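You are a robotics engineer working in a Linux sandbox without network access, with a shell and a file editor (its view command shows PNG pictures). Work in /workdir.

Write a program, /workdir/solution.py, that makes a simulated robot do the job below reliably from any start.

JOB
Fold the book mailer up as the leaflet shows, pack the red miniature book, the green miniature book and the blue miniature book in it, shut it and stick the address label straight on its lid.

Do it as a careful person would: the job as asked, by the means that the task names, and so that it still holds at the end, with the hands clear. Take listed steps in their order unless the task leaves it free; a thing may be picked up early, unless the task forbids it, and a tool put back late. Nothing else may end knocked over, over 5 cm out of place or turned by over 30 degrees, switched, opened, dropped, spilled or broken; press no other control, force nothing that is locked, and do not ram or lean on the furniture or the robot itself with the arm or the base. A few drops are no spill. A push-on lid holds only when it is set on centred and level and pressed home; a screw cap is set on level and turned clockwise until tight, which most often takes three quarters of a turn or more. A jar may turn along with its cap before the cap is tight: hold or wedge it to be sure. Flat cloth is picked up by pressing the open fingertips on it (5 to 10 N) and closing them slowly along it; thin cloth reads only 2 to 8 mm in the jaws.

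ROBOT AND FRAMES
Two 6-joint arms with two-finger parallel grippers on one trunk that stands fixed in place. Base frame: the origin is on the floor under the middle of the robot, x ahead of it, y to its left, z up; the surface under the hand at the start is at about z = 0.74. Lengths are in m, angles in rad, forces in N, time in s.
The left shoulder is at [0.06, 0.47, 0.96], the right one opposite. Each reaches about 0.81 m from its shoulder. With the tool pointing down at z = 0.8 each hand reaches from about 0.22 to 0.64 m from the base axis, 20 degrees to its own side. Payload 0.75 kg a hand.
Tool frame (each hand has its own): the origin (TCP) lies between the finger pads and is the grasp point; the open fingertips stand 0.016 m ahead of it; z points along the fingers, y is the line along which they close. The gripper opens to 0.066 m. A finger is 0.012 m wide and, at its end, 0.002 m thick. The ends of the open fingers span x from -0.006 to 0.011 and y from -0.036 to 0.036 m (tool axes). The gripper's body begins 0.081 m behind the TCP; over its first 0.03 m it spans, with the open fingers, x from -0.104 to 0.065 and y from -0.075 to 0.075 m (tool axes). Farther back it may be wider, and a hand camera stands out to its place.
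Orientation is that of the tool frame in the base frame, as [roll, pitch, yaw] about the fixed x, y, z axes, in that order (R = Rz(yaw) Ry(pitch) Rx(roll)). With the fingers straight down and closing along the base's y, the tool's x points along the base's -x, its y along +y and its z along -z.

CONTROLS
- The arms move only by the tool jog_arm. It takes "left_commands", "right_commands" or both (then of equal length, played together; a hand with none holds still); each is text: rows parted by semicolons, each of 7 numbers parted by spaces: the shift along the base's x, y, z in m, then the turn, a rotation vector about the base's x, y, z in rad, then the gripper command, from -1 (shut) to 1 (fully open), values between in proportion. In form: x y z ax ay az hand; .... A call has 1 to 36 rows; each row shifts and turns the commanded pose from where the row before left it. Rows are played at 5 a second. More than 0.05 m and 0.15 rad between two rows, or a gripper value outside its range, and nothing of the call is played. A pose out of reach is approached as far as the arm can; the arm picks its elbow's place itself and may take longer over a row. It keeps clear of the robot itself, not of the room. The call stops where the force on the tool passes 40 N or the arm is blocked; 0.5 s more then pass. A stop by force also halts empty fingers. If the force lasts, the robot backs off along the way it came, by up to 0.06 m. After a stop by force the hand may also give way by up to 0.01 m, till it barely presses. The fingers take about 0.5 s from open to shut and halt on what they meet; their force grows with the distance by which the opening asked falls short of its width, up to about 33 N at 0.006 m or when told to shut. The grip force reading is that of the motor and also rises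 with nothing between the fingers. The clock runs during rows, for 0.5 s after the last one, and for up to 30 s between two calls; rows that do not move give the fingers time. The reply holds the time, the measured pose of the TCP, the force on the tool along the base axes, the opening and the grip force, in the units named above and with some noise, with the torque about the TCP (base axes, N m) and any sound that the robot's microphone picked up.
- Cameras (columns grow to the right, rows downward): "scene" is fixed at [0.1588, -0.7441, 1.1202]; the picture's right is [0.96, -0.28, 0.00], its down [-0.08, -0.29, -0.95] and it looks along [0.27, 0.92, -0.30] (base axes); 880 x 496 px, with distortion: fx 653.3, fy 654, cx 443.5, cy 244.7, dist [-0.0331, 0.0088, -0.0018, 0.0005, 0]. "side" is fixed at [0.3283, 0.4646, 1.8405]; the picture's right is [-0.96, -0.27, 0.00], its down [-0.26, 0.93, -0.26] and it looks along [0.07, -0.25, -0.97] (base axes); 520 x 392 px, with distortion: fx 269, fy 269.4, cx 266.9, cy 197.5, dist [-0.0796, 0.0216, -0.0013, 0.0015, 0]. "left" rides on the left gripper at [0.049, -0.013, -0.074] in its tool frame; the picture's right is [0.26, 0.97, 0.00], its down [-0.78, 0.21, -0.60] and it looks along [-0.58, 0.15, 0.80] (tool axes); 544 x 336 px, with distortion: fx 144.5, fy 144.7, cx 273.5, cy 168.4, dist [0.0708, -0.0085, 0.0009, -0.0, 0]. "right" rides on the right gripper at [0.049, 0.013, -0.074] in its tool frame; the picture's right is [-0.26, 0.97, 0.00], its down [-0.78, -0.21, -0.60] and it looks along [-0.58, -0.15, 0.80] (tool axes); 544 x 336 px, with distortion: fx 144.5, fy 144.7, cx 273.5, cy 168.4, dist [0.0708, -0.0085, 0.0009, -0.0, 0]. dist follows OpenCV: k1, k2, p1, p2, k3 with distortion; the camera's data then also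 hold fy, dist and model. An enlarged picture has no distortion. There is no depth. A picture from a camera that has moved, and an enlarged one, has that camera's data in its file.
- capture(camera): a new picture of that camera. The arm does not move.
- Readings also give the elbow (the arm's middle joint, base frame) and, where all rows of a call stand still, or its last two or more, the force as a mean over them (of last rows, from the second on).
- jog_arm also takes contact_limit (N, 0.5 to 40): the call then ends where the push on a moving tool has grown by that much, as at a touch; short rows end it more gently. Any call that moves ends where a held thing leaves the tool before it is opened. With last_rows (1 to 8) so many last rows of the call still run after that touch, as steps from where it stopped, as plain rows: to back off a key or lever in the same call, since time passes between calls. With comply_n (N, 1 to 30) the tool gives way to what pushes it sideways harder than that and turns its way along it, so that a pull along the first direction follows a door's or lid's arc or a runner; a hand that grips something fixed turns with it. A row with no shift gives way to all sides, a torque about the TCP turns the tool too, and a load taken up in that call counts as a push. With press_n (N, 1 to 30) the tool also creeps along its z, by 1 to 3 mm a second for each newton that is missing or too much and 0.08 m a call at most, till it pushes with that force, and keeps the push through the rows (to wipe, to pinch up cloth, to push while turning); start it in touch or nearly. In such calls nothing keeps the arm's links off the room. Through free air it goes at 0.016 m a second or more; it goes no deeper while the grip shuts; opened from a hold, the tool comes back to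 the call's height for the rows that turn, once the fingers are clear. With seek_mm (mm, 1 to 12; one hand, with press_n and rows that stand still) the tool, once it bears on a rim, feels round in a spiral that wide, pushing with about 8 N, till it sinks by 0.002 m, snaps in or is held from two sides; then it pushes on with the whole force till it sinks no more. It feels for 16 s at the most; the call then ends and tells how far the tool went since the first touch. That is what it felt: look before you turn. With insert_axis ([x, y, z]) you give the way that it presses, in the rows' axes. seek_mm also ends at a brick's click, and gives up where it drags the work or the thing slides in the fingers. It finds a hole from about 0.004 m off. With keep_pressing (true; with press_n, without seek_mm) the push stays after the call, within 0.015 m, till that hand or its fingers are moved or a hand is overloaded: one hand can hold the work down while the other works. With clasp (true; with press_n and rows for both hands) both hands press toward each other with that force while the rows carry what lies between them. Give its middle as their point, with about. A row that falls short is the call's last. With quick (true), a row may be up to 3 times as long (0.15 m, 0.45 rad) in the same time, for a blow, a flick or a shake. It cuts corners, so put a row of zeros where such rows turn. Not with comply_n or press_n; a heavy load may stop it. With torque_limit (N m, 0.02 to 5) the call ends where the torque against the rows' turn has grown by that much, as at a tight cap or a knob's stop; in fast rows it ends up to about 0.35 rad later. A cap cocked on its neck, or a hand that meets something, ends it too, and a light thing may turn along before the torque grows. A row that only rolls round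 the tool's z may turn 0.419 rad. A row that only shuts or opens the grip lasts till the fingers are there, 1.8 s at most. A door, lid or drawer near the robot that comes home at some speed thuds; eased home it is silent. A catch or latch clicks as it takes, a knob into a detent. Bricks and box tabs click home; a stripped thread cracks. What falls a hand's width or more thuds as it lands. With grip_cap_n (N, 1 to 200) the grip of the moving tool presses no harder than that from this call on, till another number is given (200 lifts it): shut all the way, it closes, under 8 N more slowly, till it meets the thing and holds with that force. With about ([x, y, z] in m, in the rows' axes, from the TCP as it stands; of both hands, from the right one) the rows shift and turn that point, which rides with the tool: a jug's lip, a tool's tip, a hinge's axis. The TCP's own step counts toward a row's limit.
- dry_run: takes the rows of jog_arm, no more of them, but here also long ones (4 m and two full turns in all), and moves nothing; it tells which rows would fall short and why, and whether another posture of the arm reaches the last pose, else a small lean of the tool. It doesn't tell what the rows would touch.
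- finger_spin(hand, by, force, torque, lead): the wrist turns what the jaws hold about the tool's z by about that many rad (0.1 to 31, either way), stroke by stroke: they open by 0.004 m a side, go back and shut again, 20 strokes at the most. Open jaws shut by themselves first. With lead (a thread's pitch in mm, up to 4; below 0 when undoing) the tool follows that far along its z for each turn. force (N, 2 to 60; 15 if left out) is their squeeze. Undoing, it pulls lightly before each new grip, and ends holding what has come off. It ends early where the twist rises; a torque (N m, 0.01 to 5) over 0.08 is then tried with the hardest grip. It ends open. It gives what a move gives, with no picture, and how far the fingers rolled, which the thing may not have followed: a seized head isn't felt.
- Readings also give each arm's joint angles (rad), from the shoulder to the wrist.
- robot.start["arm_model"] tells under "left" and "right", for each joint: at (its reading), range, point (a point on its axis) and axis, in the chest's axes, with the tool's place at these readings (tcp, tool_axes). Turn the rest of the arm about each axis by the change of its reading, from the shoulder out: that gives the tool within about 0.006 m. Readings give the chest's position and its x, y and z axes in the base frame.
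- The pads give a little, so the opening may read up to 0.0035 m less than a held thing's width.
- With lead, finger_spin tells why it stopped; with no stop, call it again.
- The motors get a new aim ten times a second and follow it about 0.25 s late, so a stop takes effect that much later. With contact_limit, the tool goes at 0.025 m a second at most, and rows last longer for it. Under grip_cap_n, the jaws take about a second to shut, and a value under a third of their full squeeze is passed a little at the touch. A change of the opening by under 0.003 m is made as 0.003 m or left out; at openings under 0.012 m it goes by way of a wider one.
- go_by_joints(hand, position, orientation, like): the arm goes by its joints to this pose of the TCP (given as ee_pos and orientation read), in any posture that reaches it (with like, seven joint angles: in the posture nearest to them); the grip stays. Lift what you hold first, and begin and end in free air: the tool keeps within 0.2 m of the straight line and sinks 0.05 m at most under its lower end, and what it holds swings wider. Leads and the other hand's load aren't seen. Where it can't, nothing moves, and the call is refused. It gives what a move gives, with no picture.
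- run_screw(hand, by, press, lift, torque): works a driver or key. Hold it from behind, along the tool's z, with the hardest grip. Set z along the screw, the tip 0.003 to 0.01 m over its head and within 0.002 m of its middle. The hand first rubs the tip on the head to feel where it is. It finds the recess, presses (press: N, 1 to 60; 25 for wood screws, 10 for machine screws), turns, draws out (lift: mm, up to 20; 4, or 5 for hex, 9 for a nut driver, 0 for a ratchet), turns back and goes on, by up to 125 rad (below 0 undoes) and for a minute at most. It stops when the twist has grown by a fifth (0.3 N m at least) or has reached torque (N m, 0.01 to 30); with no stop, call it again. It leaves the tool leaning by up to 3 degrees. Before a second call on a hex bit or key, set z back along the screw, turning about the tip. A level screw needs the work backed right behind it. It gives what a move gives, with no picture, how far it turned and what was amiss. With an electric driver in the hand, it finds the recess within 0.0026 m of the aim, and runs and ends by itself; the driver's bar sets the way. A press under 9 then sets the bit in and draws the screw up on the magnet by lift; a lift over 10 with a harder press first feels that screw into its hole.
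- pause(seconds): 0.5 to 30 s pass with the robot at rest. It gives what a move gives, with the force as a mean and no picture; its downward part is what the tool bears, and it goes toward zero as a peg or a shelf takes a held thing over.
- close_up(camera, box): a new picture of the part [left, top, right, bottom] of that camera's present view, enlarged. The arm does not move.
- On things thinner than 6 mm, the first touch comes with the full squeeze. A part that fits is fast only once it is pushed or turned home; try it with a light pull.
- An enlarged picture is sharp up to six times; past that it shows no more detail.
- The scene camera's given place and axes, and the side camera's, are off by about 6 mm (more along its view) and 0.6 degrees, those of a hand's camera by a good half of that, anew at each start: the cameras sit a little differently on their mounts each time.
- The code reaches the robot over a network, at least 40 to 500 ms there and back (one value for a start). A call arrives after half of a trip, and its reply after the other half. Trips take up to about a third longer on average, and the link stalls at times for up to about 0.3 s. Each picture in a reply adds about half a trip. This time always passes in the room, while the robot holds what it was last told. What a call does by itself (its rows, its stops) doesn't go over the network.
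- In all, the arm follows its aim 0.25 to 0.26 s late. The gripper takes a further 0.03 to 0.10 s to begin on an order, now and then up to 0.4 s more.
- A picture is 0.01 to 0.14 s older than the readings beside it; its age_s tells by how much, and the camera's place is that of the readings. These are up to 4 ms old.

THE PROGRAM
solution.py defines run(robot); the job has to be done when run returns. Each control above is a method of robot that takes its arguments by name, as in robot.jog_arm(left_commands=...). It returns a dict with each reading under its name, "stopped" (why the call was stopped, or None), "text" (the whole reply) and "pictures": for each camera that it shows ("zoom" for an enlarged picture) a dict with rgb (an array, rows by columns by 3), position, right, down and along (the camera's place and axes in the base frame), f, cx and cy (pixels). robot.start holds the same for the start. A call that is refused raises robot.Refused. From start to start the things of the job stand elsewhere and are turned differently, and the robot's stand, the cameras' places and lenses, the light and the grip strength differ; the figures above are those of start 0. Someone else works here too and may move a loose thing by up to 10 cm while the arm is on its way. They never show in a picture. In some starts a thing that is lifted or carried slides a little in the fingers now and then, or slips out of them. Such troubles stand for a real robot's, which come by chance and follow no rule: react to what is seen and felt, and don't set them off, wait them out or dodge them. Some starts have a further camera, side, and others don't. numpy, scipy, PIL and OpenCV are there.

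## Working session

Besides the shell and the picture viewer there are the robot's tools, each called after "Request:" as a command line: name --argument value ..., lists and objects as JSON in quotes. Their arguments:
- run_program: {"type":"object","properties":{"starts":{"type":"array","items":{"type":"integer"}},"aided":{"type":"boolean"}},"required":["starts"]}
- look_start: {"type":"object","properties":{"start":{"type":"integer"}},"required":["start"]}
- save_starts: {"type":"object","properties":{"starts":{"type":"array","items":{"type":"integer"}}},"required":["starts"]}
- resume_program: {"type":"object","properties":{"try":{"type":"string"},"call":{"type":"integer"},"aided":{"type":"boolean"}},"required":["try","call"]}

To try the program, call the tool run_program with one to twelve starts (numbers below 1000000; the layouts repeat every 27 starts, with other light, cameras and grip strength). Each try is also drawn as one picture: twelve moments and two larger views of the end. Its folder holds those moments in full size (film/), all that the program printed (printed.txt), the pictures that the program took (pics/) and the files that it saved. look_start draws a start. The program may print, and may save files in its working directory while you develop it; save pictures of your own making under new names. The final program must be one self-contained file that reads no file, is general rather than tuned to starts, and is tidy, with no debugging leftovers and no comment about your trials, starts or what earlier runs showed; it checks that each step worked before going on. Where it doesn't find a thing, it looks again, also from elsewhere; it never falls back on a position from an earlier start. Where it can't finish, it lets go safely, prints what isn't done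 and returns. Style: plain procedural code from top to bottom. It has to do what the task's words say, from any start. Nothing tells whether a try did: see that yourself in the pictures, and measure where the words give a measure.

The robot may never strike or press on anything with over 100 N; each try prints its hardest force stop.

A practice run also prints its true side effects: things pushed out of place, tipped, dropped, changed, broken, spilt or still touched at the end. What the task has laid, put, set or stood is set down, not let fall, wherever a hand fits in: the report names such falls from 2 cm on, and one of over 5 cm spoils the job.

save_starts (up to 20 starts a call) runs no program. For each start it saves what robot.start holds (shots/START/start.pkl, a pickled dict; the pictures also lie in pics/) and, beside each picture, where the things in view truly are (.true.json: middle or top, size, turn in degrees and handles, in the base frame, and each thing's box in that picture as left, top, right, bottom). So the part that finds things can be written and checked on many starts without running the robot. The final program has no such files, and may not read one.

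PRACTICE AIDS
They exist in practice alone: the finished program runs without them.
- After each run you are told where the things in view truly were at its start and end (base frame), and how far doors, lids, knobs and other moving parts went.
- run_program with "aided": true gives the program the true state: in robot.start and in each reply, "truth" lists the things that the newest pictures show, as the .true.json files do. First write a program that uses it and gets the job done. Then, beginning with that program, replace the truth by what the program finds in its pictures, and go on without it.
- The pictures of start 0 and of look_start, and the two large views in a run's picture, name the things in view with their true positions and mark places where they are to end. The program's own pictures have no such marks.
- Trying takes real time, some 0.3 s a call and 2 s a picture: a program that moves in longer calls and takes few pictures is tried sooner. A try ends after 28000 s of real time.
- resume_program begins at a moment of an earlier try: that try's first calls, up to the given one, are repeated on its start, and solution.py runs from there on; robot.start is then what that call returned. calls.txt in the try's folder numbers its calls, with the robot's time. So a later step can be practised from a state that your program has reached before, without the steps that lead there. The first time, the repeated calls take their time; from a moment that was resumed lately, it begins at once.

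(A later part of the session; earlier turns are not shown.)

```bash
cd /workdir && cat dev/c_see.py dev/d_cal.py
```

```text
# ---------------------------------------------------------------- the mailer's shape

HALF = 1.5 * MM


def make_panels():
    """The die-cut's panels, flat: u to the right, v toward the lid, in the card's middle plane."""
    panels = {}

    def add(name, parent, pivot, axis, outline):
        panels[name] = dict(parent=parent, pivot=np.array([*pivot, 0]) * MM, axis=np.array(axis, float),
                            outline=np.array(outline, float) * MM)

    def mirrored(half):
        return half + [(-u, v) for u, v in half[::-1]]

    notch = [(10.8 * np.cos(a), -114.3 + 11 * np.sin(a)) for a in np.radians([0, 30, 60, 88])]
    corner = [(64.3 + 23 * np.sin(a), 248 + 23 * np.cos(a)) for a in np.radians([0, 22.5, 45, 67.5, 90])]
    add('base', None, (0, 51.5), (-1, 0, 0), mirrored([(103.2, 51.5), (103.2, -51.5)]))
    add('front', 'base', (0, -51.5), (-1, 0, 0), mirrored([(100.2, -51.5), (100.2, -114.3)] + notch))
    add('back', 'base', (0, 51.5), (1, 0, 0), mirrored([(100.2, 114.6), (100.2, 51.5)]))
    add('lid', 'back', (0, 114.6), (1, 0, 0), mirrored([(92.3, 214.3), (92.3, 114.6)]))
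    add('tuck', 'lid', (0, 214.3), (1, 0, 0), mirrored(corner + [(87.3, 214.3)]))
    ear = [(100, 112.6), (122.8, 111), (147.3, 96.7), (147.3, 59.3), (143.4, 55), (100, 54.2)]
    for side, s in SIDE.items():
        for name, parent, outline in [
                ('back ear', 'back', ear),
                ('front ear', 'front', [(u, -v) for u, v in ear[::-1]]),
                ('outer', 'base', [(103.2, 51.5), (110, 52.9), (166.4, 52.9), (166.4, -52.9), (110, -52.9), (103.2, -51.5)]),
                ('top', side + ' outer', [(166.4, 48.7), (173.1, 48.7), (173.1, -48.7), (166.4, -48.7)]),
                ('inner', side + ' top', [(173.1, 48.6), (234.2, 45.7), (234.2, -45.7), (173.1, -48.6)]),
                ('wing', 'lid', [(92.1, 207.8), (146, 188.8), (146, 160), (138.4, 148), (128.5, 135), (118.6, 126.3),
                                 (110.2, 121.4), (100.2, 118.2), (92.1, 117.4)])]:
            add(side + ' ' + name, parent, (s * outline[0][0], 0), (0, -s, 0), [(s * u, v) for u, v in outline][::s])
    return panels


PANELS = make_panels()


def panel_frames(folds):
    """For each panel, the rotation and shift that take its flat points to where the folds put them."""
    frames = {}
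    for name, panel in PANELS.items():
        R, t = frames.get(panel['parent'], (np.eye(3), np.zeros(3)))
        r = turn(panel['axis'] * np.radians(folds.get(name, 0.0)))
        frames[name] = (R @ r, t + R @ (panel['pivot'] - r @ panel['pivot']))
    return frames


def flat_outline():
    """Points along the flat blank's upper outer edge, with their outward normals."""
    points, normals = [], []
    shapes = [(p['outline'] / MM).astype('f4') for p in PANELS.values()]
    for shape in shapes:
        for a, b in zip(shape, np.roll(shape, -1, 0)):
            n = max(1, int(np.linalg.norm(b - a) / 3))
            out = unit([a[1] - b[1], b[0] - a[0]])
            for f in (np.arange(n) + 0.5) / n:
                x = a + f * (b - a)
                if all(cv2.pointPolygonTest(other, tuple(x + 4 * out), False) < 0 for other in shapes):
                    points.append([*x * MM, HALF])
                    normals.append([*out, 0])
    return np.array(points), np.array(normals)


OUTLINE = flat_outline()

# ---------------------------------------------------------------- cameras


def pixels(pic, c):
    """Pixels of points given in the camera's axes."""
    x = c[..., :2] / np.maximum(c[..., 2:], 1e-3)
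    if 'dist' in pic:
        k1, k2, p1, p2, _ = pic['dist']
        a, b = x[..., 0], x[..., 1]
        r2 = np.minimum(a * a + b * b, 5)
        k = 1 + k1 * r2 + k2 * r2 * r2
        x = np.stack([a * k + 2 * p1 * a * b + p2 * (r2 + 2 * a * a), b * k + p1 * (r2 + 2 * b * b) + 2 * p2 * a * b], -1)
    return x * [pic['f'], pic.get('fy', pic['f'])] + [pic['cx'], pic['cy']]


def given_pose(pic):
    U, _, V = np.linalg.svd(np.array([pic['right'], pic['down'], pic['along']]).T)
    return np.array(pic['position'], float), U @ V


def camera_pose(pic, cal=None):
    """Where the camera truly was, by the calibration."""
    name = pic['camera']
    cal = S['cal'][name] if cal is None else cal
    if name not in HANDS:
        p, R = given_pose(pic)
        return p + cal[:3], turn(cal[3:]) @ R
    p, R = true_pose(name, pic['q'], cal)
    offset, axes = S['mount'][name]
    return p + R @ (offset + cal[12:15]), R @ turn(cal[15:18]) @ axes


def start_cameras(start):
    S['mount'] = {}
    for name, pic in start['pictures'].items():
        pic['camera'] = name
        if name in HANDS:
            p, R = given_pose(pic)
            P, Q = S['read'][name]
            S['mount'][name] = (Q.T @ (p - P), Q.T @ R)
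            pic['q'] = S['q'][name]
        else:
            S['cal'][name] = np.zeros(6)


def look(name, box=None):
    if box is None:
        pic = S['robot'].capture(camera=name)['pictures'][name]
    else:
        pic = S['robot'].close_up(camera=name, box=[int(x) for x in box])['pictures']['zoom']
    pic['camera'] = name
    if name in HANDS:
        p, R = given_pose(pic)
        offset, axes = S['mount'][name]
        q = solve(name, p - R @ axes.T @ offset, R @ axes.T, S['q'][name])
        pic['q'] = S['q'][name] if q is None else q
    return pic


def sample(image, xy, outside=0.0):
    return map_coordinates(image, [xy[..., 1], xy[..., 0]], order=1, mode='constant', cval=outside)


def from_above(pic, image, x, y, z, outside=0.0):
    """The image's values at the level points (x, y, z)."""
    p, R = camera_pose(pic)
    c = (np.stack([x, y, np.full_like(x, z)], -1) - p) @ R
    return np.where(c[..., 2] > 0.35 * np.linalg.norm(c, axis=-1), sample(image, pixels(pic, c), outside), outside)

# ---------------------------------------------------------------- finding the flat blank


def blank_guess(pics):
    """Place and turn of the flat blank, by matching its silhouette on the table."""
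    cell = 4 * MM
    x, y = np.meshgrid(np.arange(-0.1, 0.85, cell), np.arange(-0.55, 0.65, cell))
    total = np.zeros(x.shape, 'f4')
    for pic in pics:
        rgb = cv2.GaussianBlur(pic['rgb'].astype('f4'), (0, 0), 1)
        warm = (rgb[..., 0] - rgb[..., 1]) / (rgb[..., 0] + rgb[..., 1] + 20)
        score = np.clip((warm - 0.035) / 0.04, -1, 1) * np.clip((rgb.max(2) - 35) / 30, 0, 1)
        total += from_above(pic, score, x, y, TABLE + 2 * HALF)
    best = (-np.inf, None)
    size = 75
    for yaw in np.radians(np.arange(-180, 180, 3)):
        shape = np.zeros((2 * size + 1, 2 * size + 1), 'u1')
        for panel in PANELS.values():
            corners = panel['outline'] @ about_z(yaw)[:2, :2].T / cell + size
            cv2.fillPoly(shape, [np.round(corners * 16).astype('i4')], 1, shift=4)
        template = 2.0 * shape - cv2.dilate(shape, np.ones((13, 13)))
        _, value, _, at = cv2.minMaxLoc(cv2.matchTemplate(total, template.astype('f4'), cv2.TM_CCORR))
        if value > best[0]:
            best = (value, np.array([x[0, at[0] + size], y[at[1] + size, 0], yaw]))
    return best[1]


def box_frame(place=None):
    x, y, yaw = S['box'] if place is None else place
    return np.array([x, y, TABLE + HALF]), about_z(yaw)


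def fit_blank(pic, p, R, reach):
    """The camera's pose over the flat blank from its outline: pose, information matrix, points used."""
    rgb = cv2.GaussianBlur(pic['rgb'].astype('f4'), (0, 0), 0.7)
    card = rgb[..., 0] - 0.4 * (rgb[..., 1] + rgb[..., 2])
    dark = cv2.dilate(cv2.erode((rgb.max(2) < 38).astype('u1'), np.ones((5, 5))), np.ones((9, 9))).astype('f4')
    points, normals = OUTLINE
    rows = np.arange(len(points))
    if reach > 0:
        warm = np.clip((rgb[..., 0] - rgb[..., 1]) / (rgb[..., 0] + rgb[..., 1] + 20) / 0.04 - 0.9, -1, 1) * (1 - dark)
        warm = cv2.GaussianBlur(warm, (0, 0), pic['f'] / 100)
        pairs = np.stack([points - 8 * MM * normals, points + 8 * MM * normals])[:, ::3] - p
        grid = np.radians(np.arange(-reach, reach + 0.1, 1.5))
        swings = Rotation.from_rotvec(np.stack(np.meshgrid(grid, grid, grid), -1).reshape(-1, 3)).as_matrix()
        c = pairs[:, None] @ (swings @ R)
        values = sample(warm, pixels(pic, c)) * (c[..., 2] > 0.02)
        R = swings[(values[0] - values[1]).sum(1).argmax()] @ R
    moved = np.zeros(6)
    prior = np.diag([1 / 0.01 ** 2] * 3 + [1 / 0.03 ** 2] * 3)
    for span in (12, 10, 8, 7, 5, 4, 3, 3):
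        c = (points - p) @ R
        x = pixels(pic, c)
        along = unit(pixels(pic, c + cross(normals, UP) @ R * MM) - x + 1e-9)
        across = along[:, ::-1] * [-1, 1]
        across *= np.sign(((pixels(pic, c + normals @ R * MM) - x) * across).sum(1))[:, None]
        steps = np.arange(-span - 1, span + 1.1, 0.5)
        line = x[:, None] + steps[None, :, None] * across[:, None]
        profile = sample(card, line, np.nan)
        drop = np.nan_to_num(profile[:, :-2] - profile[:, 2:]) * (1 - sample(dark, line[:, 1:-1], 1))
        i = drop[:, 1:-1].argmax(1) + 1
        a, b, d = drop[rows, i - 1], drop[rows, i], drop[rows, i + 1]
        miss = steps[i + 1] + 0.5 * np.clip(0.5 * (a - d) / (a - 2 * b + d - 1e-6), -1, 1)
        good = (b > 6) & (c[:, 2] > 0.02) & (c[:, 2] > 0.4 * np.linalg.norm(c, axis=1))
        J = np.stack([((pixels(pic, (points - p - e[:3]) @ (turn(e[3:]) @ R)) - x) * across).sum(1) / 1e-5
                      for e in np.eye(6) * 1e-5], 1)
        step = np.zeros(6)
        for scale in (1, 0.7, 0.5, 0.35, 0.25, 0.2, 0.2):
            w = good / (1 + ((miss - J @ step) / (span * scale)) ** 2) ** 2
            step = np.linalg.solve((J.T * w) @ J + prior * span / 3, (J.T * w) @ miss - prior @ moved * span / 3)
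        moved += step
        p, R = p + step[:3], turn(step[3:]) @ R
    return dict(pic=pic, p=p, R=R, info=(J.T * w) @ J, used=int((w > 0.3).sum()), seen=int(good.sum()))


def sight_blank(pic, place, reach):
    """Fit the flat blank in a picture, starting from its supposed place."""
    o, B = box_frame(place)
    p, R = camera_pose(pic)
    return fit_blank(pic, B.T @ (p - o), B.T @ R, reach)


ARM_SPREAD = np.r_[np.radians([0.6, 0.5, 0.6, 2.5, 2.0, 2.0]), [4 * MM] * 3, np.radians([0.25, 0.25, 0.4]),
                   [4 * MM] * 3, np.radians([0.3] * 3)]
FIXED_SPREAD = np.r_[[8 * MM] * 3, np.radians([0.6] * 3)]


def calibrate(sights):
    """Adjust the arms', the cameras' and the blank's places to all sights; returns each sight's misfit."""
    names = list(S['cal'])
    spread = np.concatenate([ARM_SPREAD if n in HANDS else FIXED_SPREAD for n in names])
    cuts = np.cumsum([len(S['cal'][n]) for n in names])[:-1]
    floor = np.diag([0.4 * MM] * 3 + [np.radians(0.08)] * 3) ** 2
    weights = [np.linalg.cholesky(np.linalg.inv(np.linalg.inv(s['info'] + np.eye(6)) + floor)).T for s in sights]

    def misfits(x):
        cal = dict(zip(names, np.split(x[3:] * spread, cuts)))
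        o, B = box_frame(x[:3] * 0.01)
        out = []
        for sight, weight in zip(sights, weights):
            p, R = camera_pose(sight['pic'], cal[sight['pic']['camera']])
            out.append(weight @ np.r_[sight['p'] - B.T @ (p - o), turn_of(sight['R'] @ R.T @ B)])
        return np.array(out)

    def residuals(x):
        m = misfits(x)
        size = np.linalg.norm(m, axis=1, keepdims=True) + 1e-9
        return np.r_[(m * np.sqrt(np.log1p((size / 5) ** 2)) * 5 / size).ravel(), x[3:]]

    x = np.r_[S['box'] / 0.01, np.concatenate([S['cal'][n] for n in names]) / spread]
    x = least_squares(lambda x: np.r_[misfits(x).ravel(), x[3:]], x, method='lm', xtol=1e-4, max_nfev=400).x
    if np.linalg.norm(misfits(x), axis=1).max() > 5:
        x = least_squares(residuals, x, method='lm', xtol=1e-4, max_nfev=1500).x
    S['box'] = x[:3] * 0.01
    S['cal'].update(zip(names, np.split(x[3:] * spread, cuts)))
    return np.linalg.norm(misfits(x), axis=1)


# ---------------------------------------------------------------- ways through free air

FINGER_BALLS = np.array([(3.5, 1.5, 13, 5), (3.5, 5, 2, 9), (2, 10, -14, 15), (0, 14, -38, 23), (0, 14, -62, 24)]) * MM
HAND_BALLS = np.array([(0, y, -86, 25) for y in (-58, -29, 0, 29, 58)] + [
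    (54, 0, -80, 27), (-55, 0, -115, 33), (-88, 0, -115, 33), (0, 0, -130, 50), (0, 0, -190, 38)]) * MM
ROBOT_STAND = dict(place=np.array([-0.13, 0.0, 0.0]), size=np.array([0.6, 1.6, 0.09]))


def panel_points(outline, step=10 * MM):
    """Points that cover a flat panel."""
    x, y = np.meshgrid(*[np.arange(a, b, step) for a, b in zip(outline.min(0), outline.max(0))])
    inside = [p for p in np.c_[x.ravel(), y.ravel()] if cv2.pointPolygonTest(outline.astype('f4'), tuple(p), False) > 0]
    edges = [a + f * (b - a) for a, b in zip(outline, np.roll(outline, -1, 0))
             for f in np.arange(0, 1, step / np.linalg.norm(b - a))]
    return np.pad(np.array(inside + edges), ((0, 0), (0, 1)))


COVER = {name: panel_points(panel['outline']) for name, panel in PANELS.items()}


def balls(hand, q, gap):
    """The hand with what it holds and the forearm as balls: middles and radii."""
    p, R = true_pose(hand, q)
    joints = chain(hand, q)[2]
    finger = FINGER_BALLS + [0, gap / 2, 0, 0]
    local = np.r_[finger, finger * [1, -1, 1, 1], HAND_BALLS, S['load'][hand]]
    forearm = joints[2] + np.linspace(0, 0.85, 7)[:, None] * (joints[4] - joints[2])
    return np.r_[p + local[:, :3] @ R.T, forearm], np.r_[local[:, 3], [0.032] * 7]


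def to_thing(points, thing):
    """Distances of points from an upright box that stands on the table."""
    x, y, yaw = thing['place']
    d = np.abs((points - [x, y, TABLE]) @ about_z(yaw)) - thing['size'] * [0.5, 0.5, 1]
    return np.linalg.norm(np.maximum(d, 0), axis=-1) + np.minimum(d.max(-1), 0)


def clearances(hand, rows):
    """For each row, how far the arm is from the mailer, the other arm, the table and what stands there."""
    middles, radii = map(np.array, zip(*[balls(hand, q, gap) for q, gap, _ in rows]))
    other, sizes = balls(OTHER[hand], S['aim'].get(OTHER[hand], S['q'][OTHER[hand]]), S['grip'][OTHER[hand]])
    o, B = box_frame()
    card = np.concatenate([COVER[name] @ R.T + t for name, (R, t) in panel_frames(S['folds']).items()]) @ B.T + o
    gaps = [cKDTree(card).query(middles)[0] - 3 * MM, middles[..., 2] - TABLE, to_thing(middles, ROBOT_STAND) - 10 * MM,
            (np.linalg.norm(middles[..., None, :] - other, axis=-1) - sizes).min(-1) - 5 * MM]
    return (np.min(gaps + [to_thing(middles, thing) for thing in S['things'].values()], 0) - radii).min(1)


def route(hand, p, R, gap=None):
    """Rows to a tool pose: straight if that is clear, else by way of places higher up or farther out."""
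    gap = S['grip'][hand] if gap is None else gap
    q0, q1 = S['aim'][hand], posture(hand, p, R)
    ends = clearances(hand, [(q0, S['grip'][hand], FREE), (q1, gap, FREE)])

    def asides(q):
        P, Q = true_pose(hand, q)
        out = np.array([0, -SIDE[hand], 0.3])
        ways = [(0.0, q)]
        for shift in (0.04 * UP, -0.05 * Q[:, 2], 0.09 * UP, 0.1 * out, 0.15 * UP, 0.1 * out + 0.1 * UP, 0.2 * out,
                      0.18 * out + 0.14 * UP, 0.08 * UP - [0.08, 0, 0]):
            ways.append((np.linalg.norm(shift), true_solve(hand, P + shift, Q, q)))
        return [(length, aside) for length, aside in ways if aside is not None and aside[4] > 0.05]

    def margin(rows, first, last):
        """The least room to spare, where less is asked close to the ends of the way."""
        places = np.array([chain(hand, q)[0] for q, _, _ in rows])
        asked = [15 * MM + 0 * places[:, 0]]
        for q, room, counts in ((q0, ends[0], first), (q1, ends[1], last)):
            asked += [room - 3 * MM + 0.15 * np.linalg.norm(places - chain(hand, q)[0], axis=1)] * counts
        return (clearances(hand, rows) - np.min(asked, 0)).min()

    best = (-np.inf, None)
    for _, a, b in sorted(((da + db, a, b) for da, a in asides(q0) for db, b in asides(q1)), key=lambda way: way[0]):
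        stops = [q0] + [a] * (a is not q0) + [b] * (b is not q1) + [q1]
        rows = [row for start, end in zip(stops, stops[1:]) for row in swing(hand, start, end, gap)]
        room = margin(rows, 1, 1)
        if room > best[0] + 1 * MM:
            best = (room, rows)
        if room >= 0:
            break
    if best[0] < 0:
        print('   tight route', hand, best[0] / MM, ends / MM)
    return best[1]


def go(targets, exact=False):
    """Move the hands one after the other through free air to (place, axes[, opening])."""
    for hand, target in targets.items():
        recover(hand)
        stopped = play({hand: route(hand, *target)})
        if stopped:
            return stopped
    if exact:
        settle(list(targets))
    return None


def mirror(hand, u, v, z, azimuth, lean, roll):
    """A tool pose given for the right hand in base axes, mirrored for the left."""
    s = SIDE[hand]
    return np.array([u, v * s, z]), pointing(azimuth * s, lean, roll * s)


def survey(robot):
    """Find the blank and calibrate the arms and cameras on it."""
    start_arms(robot)
    start_cameras(robot.start)
    pics = robot.start['pictures']
    S['box'] = blank_guess([pic for name, pic in pics.items() if name != 'left'])
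    sights = [sight_blank(pics['right'], S['box'], 7.5)]
    for hand in ('left', 'right'):
        jump(hand, posture(hand, *mirror(hand, 0.33, -0.22, 0.96, 40, 5, 0)))
    sights += [sight_blank(look(name), S['box'], 7.5) for name in pics]
    calibrate(sights)
    for view in [(0.30, -0.15, 0.88, 90, 30, 0), (0.42, -0.16, 0.86, 120, 25, 60), (0.44, -0.14, 0.88, 80, 5, -70),
                 (0.33, -0.12, 0.87, 0, 25, -50), (0.30, -0.16, 0.85, 50, 0, 10)]:
        go({hand: mirror(hand, view[0], view[1] + SIDE[hand] * np.clip(S['box'][1], -0.04, 0.04), *view[2:]) for hand in HANDS})
        sights += [sight_blank(look(hand), S['box'], 3) for hand in HANDS]
        m = calibrate(sights)
    print([s['used'] for s in sights], m.round(1))
    S['sights'] = sights



def own_side(hand):
    """The mailer's origin on the table and its axes, mirrored so that u points to this hand's side."""
    o, B = box_frame()
    return o - HALF * UP, B * [SIDE[hand], 1, 1]


def pose(hand, point, axes, gap=0.0, finger=0, push=(0, 0, 0)):
    """Tool pose with the fingertips (or one of them) at a point (u, v, height in mm) on the hand's own side."""
    o, B = own_side(hand)
    R = B @ axes
    return (o + B @ np.array(point, float) * MM - R @ (TIP + [0, finger * gap * MM / 2, 0]), R * [1, SIDE[hand], 1],
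            gap * MM, B @ np.array(push, float))


def tip_of(hand, target, finger=0):
    o, B = own_side(hand)
    return B.T @ (target[0] + target[1] @ (TIP + [0, SIDE[hand] * finger * target[2] / 2, 0]) - o) / MM


def tip(hand, finger=0):
    """Where the fingertips (or one of them) are: u, v and height in mm, on the hand's own side."""
    return tip_of(hand, (*true_pose(hand, S['q'][hand]), S['grip'][hand]), finger)


def lower_finger(axes):
    return -np.sign(axes[2, 1])


def swung(name, angle, point):
    """Where a point (u, v, height in mm) of the flat blank gets to as one crease folds, and the turn."""
    panel = PANELS[name]
    r, pivot = turn(panel['axis'] * np.radians(angle)), (panel['pivot'] + HALF * UP) / MM
    return pivot + r @ (np.array(point, float) - pivot), r


def facing(along, closing):
    """Tool axes with the fingers along one direction and closing as nearly as possible along another."""
    z = unit(along)
    x = unit(cross(np.asarray(closing, float), z))
    return np.array([x, cross(z, x), z]).T
```

```bash
cd /workdir && cat dev/e_fold.py dev/f_side.py
```

```text
# ---------------------------------------------------------------- working on the mailer


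def move(hand, *poses, **pace):
    return play({hand: glide(hand, poses, **pace)})


def withdraw(hand, by, speed=0.12):
    """Draw the fingers back along themselves by so many mm."""
    p, R = true_pose(hand, S['aim'][hand])
    return move(hand, (p - by * MM * R[:, 2], R, S['grip'][hand], FREE), speed=speed)


def park(hand):
    """Wait out of the other hand's way."""
    go({hand: pose(hand, (200, -20, 170), pointing(180, 35, 0), 56)[:3]})


def hold(hand, u, v, axes, force=18, brace=(0, 0), gap=0):
    """Press the mailer onto the table with the fingertips."""
    move(hand, pose(hand, (u, v, 6), axes, gap), pose(hand, (u, v, 3.5), axes, gap, push=(0, 0, -3)), speed=0.06)
    while move(hand, pose(hand, (u, v, 3.5), axes, gap, push=(*brace, -force))) and force > 10:
        force -= 5
    print('    hold', S['reply'][hand + '_wrist_force'])


def follow(hand, path, start, end, finger=0, speed=0.05, within=1.0, stray=None):
    """Lead a fingertip along path(angle) until it has truly come to the end; False if it strays off the path."""
    goal = tip_of(hand, path(end), finger)
    tangent = tip_of(hand, path(end + 0.5), finger) - tip_of(hand, path(end - 0.5), finger)
    aim = end
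    for _ in range(5):
        steps = np.linspace(start, aim, 2 + int(abs(aim - start) / 6))[1:]
        if move(hand, *[path(a) for a in steps], speed=speed):
            return False
        miss = goal - tip(hand, finger)
        lag = miss @ tangent / (tangent @ tangent)
        if stray is not None and miss @ stray < -1:
            return False
        if lag < within:
            return True
        start, aim = aim, min(aim + 1.3 * lag, end + 35)
    return lag < 3 * within


def scoop(hand, name, point, axes, angle, force):
    """Raise a flat panel by friction: one fingertip on the table presses on its edge, then rises with it."""
    inward, finger, point = cross(PANELS[name]['axis'], UP), lower_finger(axes), np.array([*point, 0.0])

    def path(a, push=force, out=0.0, down=0.0):
        x, r = swung(name, a, point - out * inward)
        return pose(hand, x, axes, 36, finger, push * r @ inward - down * UP)

    move(hand, pose(hand, point - 4 * inward + 3 * UP, axes, 36, finger), path(0, 0, 3, 2), path(0, 3, 0, 3),
         path(0, force, 0, 2), speed=0.02)
    return follow(hand, path, 0, angle, finger, speed=0.02, stray=inward / 7), path


def unload(*hands, rise=18):
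    """Take the push off the fingertips, then lift them straight up."""
    rows = {}
    for hand in hands:
        p, R = true_pose(hand, S['aim'][hand])
        p = np.r_[true_pose(hand, S['q'][hand])[0][:2], p[2]]
        gap = S['grip'][hand]
        rows[hand] = glide(hand, [(p, R, gap, FREE), (p + 4 * MM * UP, R, gap, FREE), (p + rise * MM * UP, R, gap, FREE)], 0.1)
    play(rows)


def slide(target, u=135):
    """Slide the open mailer over the table with a fingertip on either side flap."""
    start, axes = S['box'].copy(), pointing(160, 15)

    def fingers(part, height, force):
        S['box'] = start + part * (target - start)
        return {hand: pose(hand, (u, 0, height), axes, push=(0, 0, -force)) for hand in HANDS}

    def together(*stages, speed=0.04):
        play({hand: glide(hand, [stage[hand] for stage in stages], speed) for hand in HANDS})

    go({hand: t[:3] for hand, t in fingers(0, 20, 0).items()}, True)
    together(fingers(0, 5, 0), fingers(0, 3.5, 6))
    far = np.linalg.norm(target[:2] - start[:2]) + u * MM * abs(target[2] - start[2])
    together(*[fingers(f, 3.5, 6) for f in np.linspace(0, 1 + 6 * MM / max(far, 0.02), 2 + int(far / 0.007))[1:]])
    S['box'] = target.copy()
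    unload(*HANDS, rise=30)


def raise_back(hand):
    """Get a finger under the lid by its wing and swing lid and back wall up."""
    holder = OTHER[hand]
    on_lid, on_base = pointing(140, 20, 20), pointing(130, 22, -40)
    upright, flat = pointing(172, 14, 90), pointing(180, 55, 90)
    finger = lower_finger(upright)
    go({holder: pose(holder, (75, 170, 20), on_lid)[:3], hand: pose(hand, (153, 174, 12), upright, 36, finger)[:3]}, True)
    hold(holder, 75, 170, on_lid, brace=(-3, 0))
    cheat(hand, tag='held')
    ok, path = scoop(hand, 'right wing', (146, 174), upright, 23, 9)
    move(hand, path(12, 4), path(8, 0, 8), speed=0.03)
    unload(holder)

    def under(u, height):
        return pose(hand, (u, 180, height), flat, 66, finger)

    go({hand: under(154, 12)[:3], holder: pose(holder, (20, -10, 20), on_base)[:3]}, True)
    hold(holder, 20, -10, on_base)
    cheat(hand, tag='held')
    move(hand, under(151, 4), under(148, 2), under(136, 2), speed=0.02)
    move(hand, under(86, 3))

    def arc(a, u=86):
        x, r = swung('back', a, (u, 180, 0))
        return pose(hand, x, facing(pointing(180, 55 + 15 * min(1, a / 45))[:, 2], -finger * r[:, 2]), 66, finger)

    assume(back=70)
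    move(hand, *[arc(a) for a in np.linspace(5, 92, 12)], speed=0.08)
    cheat(tag='up')
    assume(back=50)
    move(hand, arc(75), arc(60), arc(45), speed=0.08)
    withdraw(hand, 75)
    unload(holder, rise=40)


def raise_front(hand):
    """Tip the base up by pressing the back wall down, set it down with a finger under the front wall, and crease that."""
    holder, on_base, axes = OTHER[hand], pointing(188, 28, 85), pointing(94, 39, -90)
    back = S['folds']['back']

    def on_back(a):
        return pose(holder, swung('back', a, (65, 92, 4))[0], on_base)

    def at(v, height, u=30):
        return pose(hand, (u, v, height), axes, 66, 1)

    def arc(a):
        return at(*swung('front', a, (0, -102, 0))[0][1:])

    go({holder: on_back(back + 35)[:3], hand: at(-116, 80)[:3]}, True)
    move(holder, *[on_back(a) for a in np.linspace(back + 5, back - 19, 4)], speed=0.06)
    move(hand, at(-112, 35), at(-100, 10), at(-92, 4), speed=0.08)
    move(holder, on_back(back + 5), pose(holder, (55, 12, 50), on_base), pose(holder, (55, 0, 30), on_base), speed=0.08)
    hold(holder, 55, 0, on_base)
    cheat(hand, tag='held')
    follow(hand, arc, 30, 100, 1, speed=0.06, within=5)
    cheat(tag='up')
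    move(hand, arc(80), arc(60), arc(48), speed=0.08)
    unload(holder, rise=10)
    hold(holder, 55, 33, on_base)
    cheat(hand, tag='held')
    assume(front=145)
    follow(hand, arc, 50, 148, 1, speed=0.06)
    cheat(hand, tag='over')
    assume(front=78)
    move(hand, *[arc(a) for a in (120, 100, 80, 60)], at(-115, 80), speed=0.1)


def crease_back(hand):
    """Take the lid between the fingers and fold the back wall well past upright."""
    holder, on_flap = OTHER[hand], pointing(180, 8, 170)

    def fork(a, u=78, wider=0):
        x = swung('back', a, (u, 145, max(0, u - 92) * 0.12 - wider / 2))[0]
        r = swung('back', min(a, 142), x)[1]
        return pose(hand, x, facing(pointing(180, np.interp(a, [90, 140], [54, 38]))[:, 2], r[:, 2]),
                    np.interp(a, [110, 140], [14, 22]) + wider, -1)

    back = S['folds']['back']
    go({holder: pose(holder, (150, -70, 110), pointing(140, 20, 0), 60)[:3]})
    go({holder: pose(holder, (195, 0, 90), on_flap, 60)[:3]})
    hold(holder, 195, 0, on_flap, gap=60)
    unload(hand, rise=90)
    go({hand: pose(hand, (170, 40, 110), pointing(180, 40, 90), 50)[:3]})
    go({hand: fork(back + 8, 165, 36)[:3]}, True)
    cheat(hand, tag='held')
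    back = S['folds']['back']
    move(hand, fork(back, 155, 36), fork(back, 78, 36), fork(back), speed=0.08)
    assume(back=140)
    follow(hand, fork, back, 152, -1, speed=0.08)
    cheat(hand, tag='over')
    assume(back=72)
    move(hand, *[fork(a) for a in np.linspace(135, 78, 8)], fork(76, 78, 26), fork(76, 165, 26), speed=0.1)
    cheat(tag='back')


def on_front(hand, height=34, force=0, gap=0, v=-51.5):
    """The pose that pinches the front wall."""
    return pose(hand, (S['front grip'], v, height), facing(pointing(180, 25)[:, 2], (0, 1, 0)), gap, push=(0, 0, -force))


def steady_front(hand, u=52):
    """Pinch the front wall upright and press the mailer onto the table with it."""
    S['front grip'] = u
    top = swung('front', S['folds']['front'], (0, -114, 0))[0][1]
    go({hand: on_front(hand, 85, 0, 44, top)[:3]}, True)
    move(hand, on_front(hand, 55, 0, 44, top), on_front(hand, gap=44), speed=0.08)
    move(hand, *[on_front(hand, gap=gap) for gap in (25, 8, 0, 0, 0)])
    move(hand, on_front(hand, force=10))


def carry(hand, target):
    """Draw the mailer to another place by its pinched front wall."""
    start, poses = S['box'].copy(), []
    for part in np.linspace(0, 1, 6):
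        S['box'] = start + part * (target - start)
        poses.append(on_front(hand, 37))
    move(hand, *poses, on_front(hand), on_front(hand, force=10), speed=0.08)


def limit_grip(hand, force):
    play({hand: [(S['aim'][hand], S['grip'][hand], S['push'][hand])]}, grip_cap_n=force)


def let_go(hand, gap=36, by=60):
    """Take the push off, open the fingers and draw them back."""
    p, R = true_pose(hand, S['aim'][hand])
    move(hand, (p, R, S['grip'][hand], FREE), *[(p, R, gap * MM, FREE)] * 3)
    withdraw(hand, by)


def blend(x, marks, leans):
    """Tool axes between those given as (azimuth, lean, roll) at the marks."""
    return pointing(*[np.interp(x, marks, column) for column in np.transpose(leans)])


def pinch_flap(hand, way, wall, crease, height, length):
    """Sweep an upright flap round its crease with one finger, then pinch it flat on its wall."""
    def inner_finger(u, out, gap, above=0):
        lean = np.interp(u, [-10, 38], [58 + 2 * way, 48])
        return pose(hand, (crease + u, way * out, height + above), facing(pointing(180, lean)[:, 2], (0, -1, 0)), gap, way)

    def sweep(a):
        radius = length - 13
        return inner_finger(4 + radius * np.cos(np.radians(a)), wall - radius * np.sin(np.radians(a)), np.interp(a, [0, 80], [30, 66]))

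    go({hand: inner_finger(length + 21, wall + 35, 30, 35)[:3]}, True)
    move(hand, inner_finger(length - 9, wall + 33, 30), *[sweep(a) for a in range(0, 121, 15)], speed=0.08)
    move(hand, inner_finger(-14, 25, 36), *[inner_finger(-14, min(49.5, 54 - gap), gap) for gap in (20, 10, 0, 0, 0)], speed=0.06)
    move(hand, *[inner_finger(-12, 52.5 - gap, gap) for gap in (20, 40, length + 9, length + 9)], speed=0.06)
    withdraw(hand, 85)


def fold_ear(hand, wall):
    """Fold an ear of the front or back wall in."""
    out = swung('back', S['folds'][wall], (0, 86, 0))[0][1]
    pinch_flap(hand, 1 if wall == 'back' else -1, out, 100, 35, 47)


def on_inner(raised, bend, d):
    """Place (u, height) on the outside of the inner wall, d mm from its crease."""
    R, t = panel_frames({'right outer': raised, 'right top': min(bend, 90), 'right inner': max(0, bend - 90)})['right inner']
    return (R @ [173.1 + d, 0, -2] + t / MM + 1.5 * UP)[[0, 2]]


def raise_flap(hand):
    """Tip the mailer up to get a finger under a side flap, stand that up and break its upper crease."""
    holder, outer = OTHER[hand], lower_finger(pointing(180, 30, 90))

    def at(u, height, lean=30):
        return pose(hand, (u, -28, height), pointing(180, lean, 90), 66, outer)

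    go({hand: at(248, 90)[:3]})
    move(holder, on_front(holder), on_front(holder, 60, v=-48.5), speed=0.06)
    move(hand, at(248, 10), at(240, 5), at(216, 5), speed=0.08)
    move(holder, on_front(holder), on_front(holder, force=10), speed=0.06)
    move(hand, *[at(*on_inner(a, 0, np.interp(a, [10, 40], [42, 36]))) for a in range(10, 91, 10)],
         *[at(*on_inner(90, b, 36), 30 + b / 5) for b in (20, 40, 60, 75)], speed=0.08)
    move(hand, at(*on_inner(90, 40, 40), 33), at(140, 112), at(175, 125), speed=0.1)


def astride(hand, height, gap, force=0, u=100, lean=0.5):
    """The pose that takes a side wall between the fingers."""
    return pose(hand, (u, -22, height), pointing(180, lean, -90), gap, push=(0, 0, -force))


def roll_flap(hand):
    """Roll the inner wall down over the ears with one finger while the other backs the outer wall."""
    inner = -lower_finger(pointing(180, 10, -90))

    def at(u, height, lean, gap):
        return pose(hand, (u, -22, height), pointing(180, lean, -90 + np.interp(u, [70, 190], [0, 15]) * (height > 70)), gap, inner)

    def rolled(bend, d):
        lean = np.interp(bend, [60, 110, 145], [20, 16, -3])
        u, height = on_inner(90, bend, d)
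        return at(u, height, lean, max(13, (np.interp(bend, [80, 120], [116, 105]) - u) / np.cos(np.radians(lean))))

    go({hand: at(185, 140, 8, 10)[:3]})
    move(hand, at(185, 88, 8, 10), at(140, 88, 10, 20), rolled(35, 20), speed=0.08)
    move(hand, *[rolled(*x) for x in [(60, 20), (85, 26), (108, 36), (125, 44), (140, 48), (150, 48), (158, 46)]], speed=0.04)
    cheat(tag='158'); lagq(hand); print(jaws(hand))


def steady_back(hand):
    """Pinch the back wall upright, reaching in over its ear; returns the way out."""
    def at(u, v, height, lean, gap):
        return pose(hand, (u, v, height), facing(pointing(180, lean)[:, 2], (0, -1, 0)), gap)

    v = swung('back', S['folds']['back'], (0, 100, 0))[0][1]
    way_in = [at(154, v + 5, 76, 38, 56), at(112, v + 3, 62, 47, 56), at(86, v, 40, 58, 56)]
    go({hand: pose(hand, (170, 0, 120), pointing(180, 30, 0), 56)[:3]})
    go({hand: way_in[0][:3]}, True)
    move(hand, *way_in[1:], speed=0.08)
    cheat(tag='in'); lagq(hand)
    move(hand, *[at(86, np.interp(gap, [20, 50], [48, v]), 40, 58, gap) for gap in (35, 20, 8, 0, 0, 0)])
    cheat(tag='back'); print('    ', tip(hand))
    return [at(86, 51.5, 40, 58, 56)] * 3 + way_in[1::-1]


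def jaws(hand):
    return S['reply'][hand + '_finger_gap'] / MM


def close_wall(hand):
    """Squeeze the side wall shut low down; rolling the hand meanwhile lifts the tab along the floor to its slot."""
    for _ in range(4):
        middle = 104.5 - jaws(hand) / 2
        limit_grip(hand, 8)
        move(hand, *[astride(hand, 17, 0, 6, middle, -3)] * 3, astride(hand, 17, 0, 0, middle, -3))
        print('    low', jaws(hand), tip(hand))
        middle = 104.5 - jaws(hand) / 2
        limit_grip(hand, 200)
        move(hand, *[astride(hand, 17 + 2 * f, 0, 0, middle + f * (100 - middle), -3 + 10 * f) for f in (0.2, 0.4, 0.6, 0.8, 1, 1, 1)])
        cheat(tag='rolled'); print('    ', jaws(hand), S['reply'][hand + '_finger_force'], tip(hand))
        if jaws(hand) < 11:
            break
    move(hand, *[astride(hand, 19, 0)] * 3)
    cheat(tag='full'); print('    ', jaws(hand), tip(hand))


def seat_tab(hand, first):
    """Stroke down the lightly pinched side wall to draw its tab into the slot, then press the wall home from above."""
    holder = OTHER[hand]
    if first:
        let_go(holder)
        cheat(tag='let go')
    limit_grip(hand, 8)
    if first:
        way_out = steady_back(holder)
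    move(hand, astride(hand, 19, 0, 6), astride(hand, 6, 0, 10), speed=0.02)
    cheat(tag='dragged'); print('    ', jaws(hand), tip(hand))
    limit_grip(hand, 200)
    move(hand, *[astride(hand, 12, 26)] * 3, astride(hand, 78, 26), speed=0.1)
    cheat(tag='off')
    move(hand, *[astride(hand, 78, 1, u=98.5)] * 2, astride(hand, 68, 1, u=98.5), astride(hand, 65, 1, 18, 98.5), speed=0.06)
    cheat(tag='pressed')
    unload(hand, rise=40)
    if first:
        move(holder, *way_out, speed=0.08)
    else:
        let_go(holder)
```

```bash
cd /workdir && cat dev/g_pack.py dev/h_shut.py dev/z_dev.py build.py lib.py
```

```text
# ---------------------------------------------------------------- packing the books

BOOK = np.array([54.0, 78.0, 16.0])
PACKING_LEAN = 18


def comfortable(hand, p, R):
    """Whether a tool pose lies well within the arm's reach."""
    try:
        q = posture(hand, p, R)
    except Trouble:
        return False
    return np.linalg.norm(p - 0.2 * R[:, 2] - S['model'][hand]['point'][1]) < 0.585 and q[4] > 0.2 and abs(q[5]) < 2.98


def book_grip(hand, top, yaw):
    """Tool axes across a book, as near as the arm allows to those that it is packed with."""
    ways = [(abs(lean - PACKING_LEAN) + 1.2 * abs(skew) + 2 * abs(tilt), end, lean, skew, tilt) for end in (90, -90)
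            for lean in (18, 24, 12, 6, 0) for skew in (0, 5, -5, 10, -10) for tilt in (0, 5, -5)]
    for _, end, lean, skew, tilt in sorted(ways):
        azimuth = np.degrees(yaw) + end + skew
        R = turn(about_z(np.radians(azimuth))[:, 0] * np.radians(tilt)) @ pointing(azimuth, lean, 180)
        if all(comfortable(hand, top + height * MM * UP - R @ TIP, R) for height in (-10, 60)):
            return R
    raise Trouble('a book is out of reach')


def take_book(hand, top, yaw, depth):
    """Pick a book up across its width, with the fingertips so many mm below its top."""
    R = book_grip(hand, top, yaw)

    def at(height, gap=OPEN):
        return top + height * MM * UP - R @ TIP, R, gap, FREE

    go({hand: at(60)[:3]})
    move(hand, at(8), speed=0.1)
    settle([hand])
    move(hand, at(-depth), speed=0.04)
    settle([hand], tries=1)
    limit_grip(hand, 14)
    move(hand, *[at(-depth, 0)] * 5)
    print('   grip', jaws(hand), (true_pose(hand, S['q'][hand])[0] + R @ TIP - top) * 1000)
    S['load'][hand] = np.array([[*(R.T @ (about_z(yaw) @ [x, y, depth - 8]) + TIP / MM), 13] for x in (-17, 17) for y in (-29, 0, 29)]) * MM
    move(hand, at(15, 0), speed=0.05)
    move(hand, at(60, 0), speed=0.15)


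def in_mailer(hand, u, height, gap, force=0):
    return pose(hand, (u, 4, height), pointing(90, PACKING_LEAN, 180), gap, push=(0, 0, -force))


def lay_book(hand, u, depth):
    """Set the held book down on the mailer's floor and let go of it."""
    rest = 3 + BOOK[2] - depth
    go({hand: in_mailer(hand, u, 100, 0)[:3]}, True)
    move(hand, in_mailer(hand, u, rest + 24, 0), speed=0.08)
    settle([hand])
    move(hand, in_mailer(hand, u, rest, 0), in_mailer(hand, u, rest, 0, 3), speed=0.04)
    S['load'][hand] = np.zeros((0, 4))
    print('   down', jaws(hand), tip(hand))
    move(hand, *[in_mailer(hand, u, rest + 1, 61)] * 3, in_mailer(hand, u, 32, 61), speed=0.06)


def push_book(hand, start, end):
    """Push a book along the mailer's floor with the shut fingers."""
    behind = np.sign(start - end) * (BOOK[0] / 2 + 6)
    limit_grip(hand, 200)
    move(hand, *[in_mailer(hand, start + behind * 1.3, 32, 0)] * 3, speed=0.08)
    move(hand, in_mailer(hand, start + behind * 1.3, 10, 0), speed=0.08)
    settle([hand], tries=1)
    follow(hand, lambda u: in_mailer(hand, np.sign(end) * u + behind, 10, 0), abs(start) - 8, abs(end), speed=0.04)
    print('   pushed', tip(hand))
    move(hand, in_mailer(hand, end + behind * 1.3, 30, 0), speed=0.08)

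# ---------------------------------------------------------------- shutting the mailer


def on_top(name, lid, tuck, u, beyond, off=0.0):
    """A point (u, v, height) on the outside of the lid or the tuck, so many mm beyond the crease between them."""
    R, t = panel_frames({'back': 90, 'lid': lid, 'tuck': tuck})[name]
    return R @ [u, 214.3 + beyond, -2 - off] + t / MM + 1.5 * UP


def fold_wing(hand):
    """Fold a wing of the lid right over, so that it stays in."""
    pinch_flap(hand, 1, on_top('lid', S['folds']['lid'], 0, 0, -50)[1], 92, 114, 54)


def crease_tuck(hand):
    """Take the tuck between the fingers from above and turn it over toward the robot."""
    def at(lid, tuck, gap=0, d=27):
        r = turn([np.radians(lid + tuck), 0, 0])
        along = r @ pointing(180, np.interp(lid + tuck, [0, 40], [16, 5]))[:, 2]
        return pose(hand, on_top('tuck', lid, tuck, 25, d, -2), facing(along, r @ (0, -1, 0)), gap)

    lid, tuck = S['folds']['lid'], S['folds']['tuck']
    go({hand: at(lid, tuck, 36, 80)[:3]}, True)
    move(hand, at(lid, tuck, 36), *[at(lid, tuck, gap) for gap in (15, 0, 0, 0)], speed=0.08)
    print(jaws(hand))
    move(hand, *[at(lid + f * (-12 - lid), tuck + f * (106 - tuck)) for f in np.linspace(0.1, 1, 10)], speed=0.08)
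    cheat(tag='over'); print(jaws(hand), tip(hand), tip_of(hand, at(-12, 106)))
    assume(tuck=53)
    move(hand, *[at(-8, 90), at(-4, 70), at(0, 53, 8), at(0, 53, 30), at(0, 53, 30), at(0, 53, 30, 80)], speed=0.08)


def set_wing(hand):
    """Take the wing loosely between the fingers, so that it stands square to the lid."""
    def at(d, gap):
        u, v, height = on_top('lid', S['folds']['lid'], 0, 92, -42, -d)
        return pose(hand, (u, v, height), pointing(100, 42, 180), gap)

    go({hand: at(85, 44)[:3]}, True)
    move(hand, at(40, 44), speed=0.06)
    settle([hand])
    move(hand, *[at(40, gap) for gap in (20, 5, 5, 5, 5, 20, 30, 30)], at(85, 30), speed=0.08)


def press_wall(hand):
    """Hold the mailer down by the top of a side wall, clear of the lid."""
    def at(height, force=0):
        return pose(hand, (100.5, -5, height), pointing(180, 43, 90), push=(0, 0, -force))

    go({hand: at(95)[:3]}, True)
    move(hand, at(70), speed=0.06)
    settle([hand])
    move(hand, at(66, 3), at(66, 16), speed=0.04)
    print('   press', tip(hand), felt(hand))


def shut_lid(hand):
    """Pinch lid and tuck together at their crease, lead the tuck in behind the front wall and press the lid home."""
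    def at(lid, gap, back, lean=0.0, force=0, off=0):
        along = turn([np.radians(lean), 0, 0]) @ pointing(180, 14 - 0.4 * lean)[:, 2]
        return pose(hand, on_top('lid', lid, 0, 20, -back, off), facing(along, (0, -1, 0)), gap, -1, (0, 0, -force))

    def pinched(lid, tuck=122):
        lean = np.interp(lid, [27, 70], [0, 26])
        slope = np.radians(lid - lean)
        corner = np.radians(180 - tuck) - slope
        d = np.interp(lid, [10, 50], [30, 22])
        back = d * np.cos(corner) / np.cos(slope)
        return at(lid, back * np.sin(slope) + d * np.sin(corner) + 3, back, lean)

    lid = S['folds']['lid']
    go({hand: at(lid, 44, -48, off=4)[:3]}, True)
    move(hand, at(lid, 44, 3, off=3), at(lid + 2, 44, 20), speed=0.04)
    cheat(tag='down'); print(tip(hand, -1))
    move(hand, at(lid + 6, 36, 22), pinched(lid + 10), pinched(lid + 10), speed=0.03)
    cheat(tag='pinched'); print(jaws(hand), tip(hand, -1))
    follow(hand, pinched, lid + 10, 45, -1, within=4)
    cheat(tag='45'); print(jaws(hand), tip(hand, -1))
    follow(hand, pinched, 45, 75, -1, within=2)
    cheat(tag='75'); print(jaws(hand), tip(hand, -1))
    move(hand, *[at(76, 44, 33, 26, 2)] * 4)
    cheat(tag='open'); print(jaws(hand), tip(hand, -1))
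    move(hand, at(77, 54, 32, 12, 2), at(78, 66, 30, 6, 2), at(90, 66, 28, 6, 3), speed=0.04)
    cheat(tag='90')
    move(hand, at(90, 66, 28, 6, 14), speed=0.04)
    cheat(tag='pressed')
    unload(hand, rise=50)
    cheat(tag='off')

import pickle, base64, time, zlib
np.set_printoptions(precision=1, suppress=True, linewidth=200)
NCALL = [0]
class Counted:
    def __init__(self, robot): self.r = robot; self.start = robot.start; self.Refused = robot.Refused
    def __getattr__(self, name):
        f = getattr(self.r, name)
        def call(**kw):
            NCALL[0] += 1
            out = f(**kw)
            if out.get('truth'): S['truth'] = out['truth']
            t = [l[:200] for l in out['text'].split('\n') if l and not re.match(r'(clock|left_|right_|chest|stops so far|stopped in|\w+ joints allow)', l)]
            if t and name not in ('capture', 'close_up'): print('   TEXT', NCALL[0], t)
            if out.get('stopped') and 'left the tool' in out['stopped']: print('   (left tool)', NCALL[0])
            return out
        return call
def checkpoint(name):
    d = {k: v for k, v in S.items() if k not in ('robot', 'sights', 'reply', 'truth')}
    d['ncall'] = NCALL[0]
    pickle.dump(d, open('ck_%s.pkl' % name, 'wb')); print('CK', name, 'call', NCALL[0], 't', S['reply']['clock'])
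def begin(robot):
    robot = Counted(robot)
    if STATE:
        S.update(pickle.loads(zlib.decompress(base64.b64decode(STATE)))); S['robot'] = robot; NCALL[0] = S['ncall']
        S['reply'] = robot.start; S.setdefault('push', {h: FREE for h in HANDS}); S.setdefault('reset', set()); S.setdefault('unsure', set(HANDS)); S.setdefault('load', {h: np.zeros((0, 4)) for h in HANDS})
        S.setdefault('things', {'feeder': dict(place=np.array([.395, -.266, np.radians(-94)]), size=np.array([.12, .135, .076])), 'board': dict(place=np.array([.572, .448, np.radians(7)]), size=np.array([.12, .32, .028]))})
    return robot
SHORT = {'front wall': 'F', 'back wall': 'B', 'lid': 'L', 'right front ear': 'RFe', 'right back ear': 'RBe', 'left front ear': 'LFe', 'left back ear': 'LBe',
         'right outer wall': 'Ro', 'right wall top': 'Rt', 'right inner wall': 'Ri', 'left outer wall': 'Lo', 'left wall top': 'Lt', 'left inner wall': 'Li', 'right lid wing': 'Rw', 'left lid wing': 'Lw'}
def truth():
    o = []
    for t in S.get('truth', []):
        if 'now' in t and abs(t['now']) > 0.15: o.append('%s=%.1f' % (SHORT.get(t['name'][12:], t['name'][12:]), t['now']))
        if t['name'] == 'book mailer': o.append('box %s %d t%d' % (','.join('%d' % round(x * 1000) for x in t['centre']), t['yaw'], t['tilt']))
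    return ' '.join(sorted(o))
def zoom_at(name, x, size=0.12):
    o, B = box_frame(); pic = S['pic0'][name]
    if name in HANDS: pic = dict(pic, q=S['q'][name])
    p, R = camera_pose(pic); c = (o + B @ (np.array(x) * MM) - p) @ R; m = pixels(pic, c); w = size * pic['f'] / c[2]; h = w * pic['size'][0] / pic['size'][1]
    w = min(w, pic['size'][1] / 2 - 1); h = min(h, pic['size'][0] / 2 - 1)
    m = np.clip(m, [w, h], [pic['size'][1] - w, pic['size'][0] - h])
    return look(name, [m[0] - w, m[1] - h, m[0] + w, m[1] + h])
def keep_pics(start):
    S['pic0'] = {n: dict({k: v for k, v in p.items() if k != 'rgb'}, size=p['rgb'].shape) for n, p in start['pictures'].items()}
def rep(tag, h, f=0, pic=None):
    if pic: zoom_at(*pic)
    B = box_frame()[1]
    print(tag, tip(h, f), 'F', -B.T @ S['reply'][h + '_wrist_force'], 'felt', B.T @ felt(h), truth() if pic else '')
def angles(x, size=0.1, cam='side'):
    zoom_at(cam, x, size)
    return {SHORT.get(t['name'][12:], t['name'][12:]): t['now'] for t in S.get('truth', []) if 'now' in t}
def dry(targets):
    cmds = {}
    for h, poses in targets.items():
        p0, R0 = S['command'][h]; rows = []; q = S['aim'][h]
        for t in poses:
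            q = posture(h, t[0], t[1]); p, R = chain(h, q)[:2]
            rows.append(' '.join('%.5f' % x for x in [*(p - p0), *turn_of(R @ R0.T), 2 * t[2] / OPEN - 1])); p0, R0 = p, R
        cmds[h + '_commands'] = ';'.join(rows)
    return S['robot'].dry_run(**cmds)
MOCK = False

LOCAL={'front':(0,-82.9),'back':(0,83.1),'lid':(0,164.5),'base':(0,0)}
for _n,_s in SIDE.items(): LOCAL.update({_n+' outer':(135*_s,0),_n+' top':(169.8*_s,0),_n+' inner':(203.9*_s,0),_n+' wing':(115.4*_s,164.3),_n+' front ear':(122.5*_s,-81.6),_n+' back ear':(122.5*_s,81.6)})
def pname(t): return t['name'][12:].replace(' wall top',' top').replace(' wall','').replace('lid wing','wing').replace(' flap','') or 'base'
LOCAL['tuck']=(0,242)
def true_state():
    T=[t for t in S.get('truth',[]) if t['name'].startswith('book mailer') and 'centre' in t and pname(t) in LOCAL]
    f=dict(S['folds']); f.update({pname(t):t['now'] for t in T if 'now' in t})
    if len(T)<3: return S['box'],f
    seen=[pname(t) for t in T]
    free=['base']+[k for k in PANELS if k!='base' and (abs(f.get(k,0)-93)<0.05 or k not in seen and any(PANELS[n]['parent']==k for n in seen))]
    def res(x):
        F=panel_frames({**f,**dict(zip(free,x[3:]))}); o,B=box_frame(x[:3])
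        return np.r_[np.concatenate([o+B@(F[pname(t)][0]@np.r_[LOCAL[pname(t)],0]*MM+F[pname(t)][1])-t['centre'] for t in T]),[(a-f.get(k,0))*1e-5 for k,a in zip(free,x[3:])]]
    r=least_squares(res,np.r_[S['box'],[f.get(k,0) for k in free]]); f.update(zip(free,r.x[3:]))
    if abs(f['base'])<1: f['base']=0
    if np.abs(r.fun).max()>.003: print('   misfit',np.abs(r.fun).max()*1000)
    return r.x[:3],f
def short(f): return ' '.join('%s=%.0f'%('tilt' if k=='base' else ''.join(w[0] for w in k.split()).upper(),v) for k,v in sorted(f.items()) if abs(v)>1.5)
def cheat(*cams,tag=''):
    if MOCK: return
    got={}; S['truth']=[]
    for c in ('side',)+cams:
        pic=zoom_at(c,(0,30,40),0.3) if c=='side' else look(c)
        got.update({t['name']:t for t in S['truth']}); S['truth']=list(got.values())
        if c!='side': SHOTS.append((pic,len(SHOTS)))
    S['box'],S['folds']=true_state()
    for k,(pic,i) in enumerate(SHOTS):
        if not isinstance(i,tuple): SHOTS[k]=(pic,(S['box'],S['folds']))
    if SHOTS: pickle.dump(SHOTS,open('shots.pkl','wb'))
    print(' ',tag,short(S['folds']),'|',(S['box']*[1000,1000,57.296]),*[box_frame()[1].T@felt(h) for h in cams if h in HANDS])
SHOTS=[]
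def assume(**f):
    S['folds'].update({k.replace('_',' '):v for k,v in f.items()})
def lagq(h): print('    ',h,'tip',tip(h),'lag',np.degrees(S['aim'][h]-S['q'][h]),'q',np.degrees(S['q'][h]).round(),'F',S['reply'][h+'_wrist_force'])
def books_in_box():
    o,B=box_frame()
    for t in S.get('truth',[]):
        if t['name']=='miniature book':
            x=B.T@(np.array(t['centre'])-o)/MM
            if abs(x[0])<150: print('     book',x,'yaw %.0f tilt %d'%((t['yaw']-np.degrees(S['box'][2])+90)%180-90,t['tilt']))
import sys,glob,base64,zlib,re
# build.py exp.py [checkpoint.pkl]
parts=[open(f).read() for f in sorted(glob.glob('dev/[a-y]_*.py'))]
st=''
if len(sys.argv)>2:
    import pickle
    st=base64.b64encode(zlib.compress(open(sys.argv[2],'rb').read())).decode(); print('resume call',pickle.load(open(sys.argv[2],'rb'))['ncall'])
src=''.join(parts)+open('dev/z_dev.py').read()+'\nSTATE=%r\n'%st+open(sys.argv[1]).read()
compile(src,'solution.py','exec'); open('solution.py','w').write(src)
import glob
for _f in sorted(glob.glob('/workdir/dev/[a-y]_*.py')): exec(compile(open(_f).read(),_f,'exec'))
import pickle
np.set_printoptions(precision=1,suppress=True,linewidth=200)
exec(open('/workdir/geo.py').read())
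```

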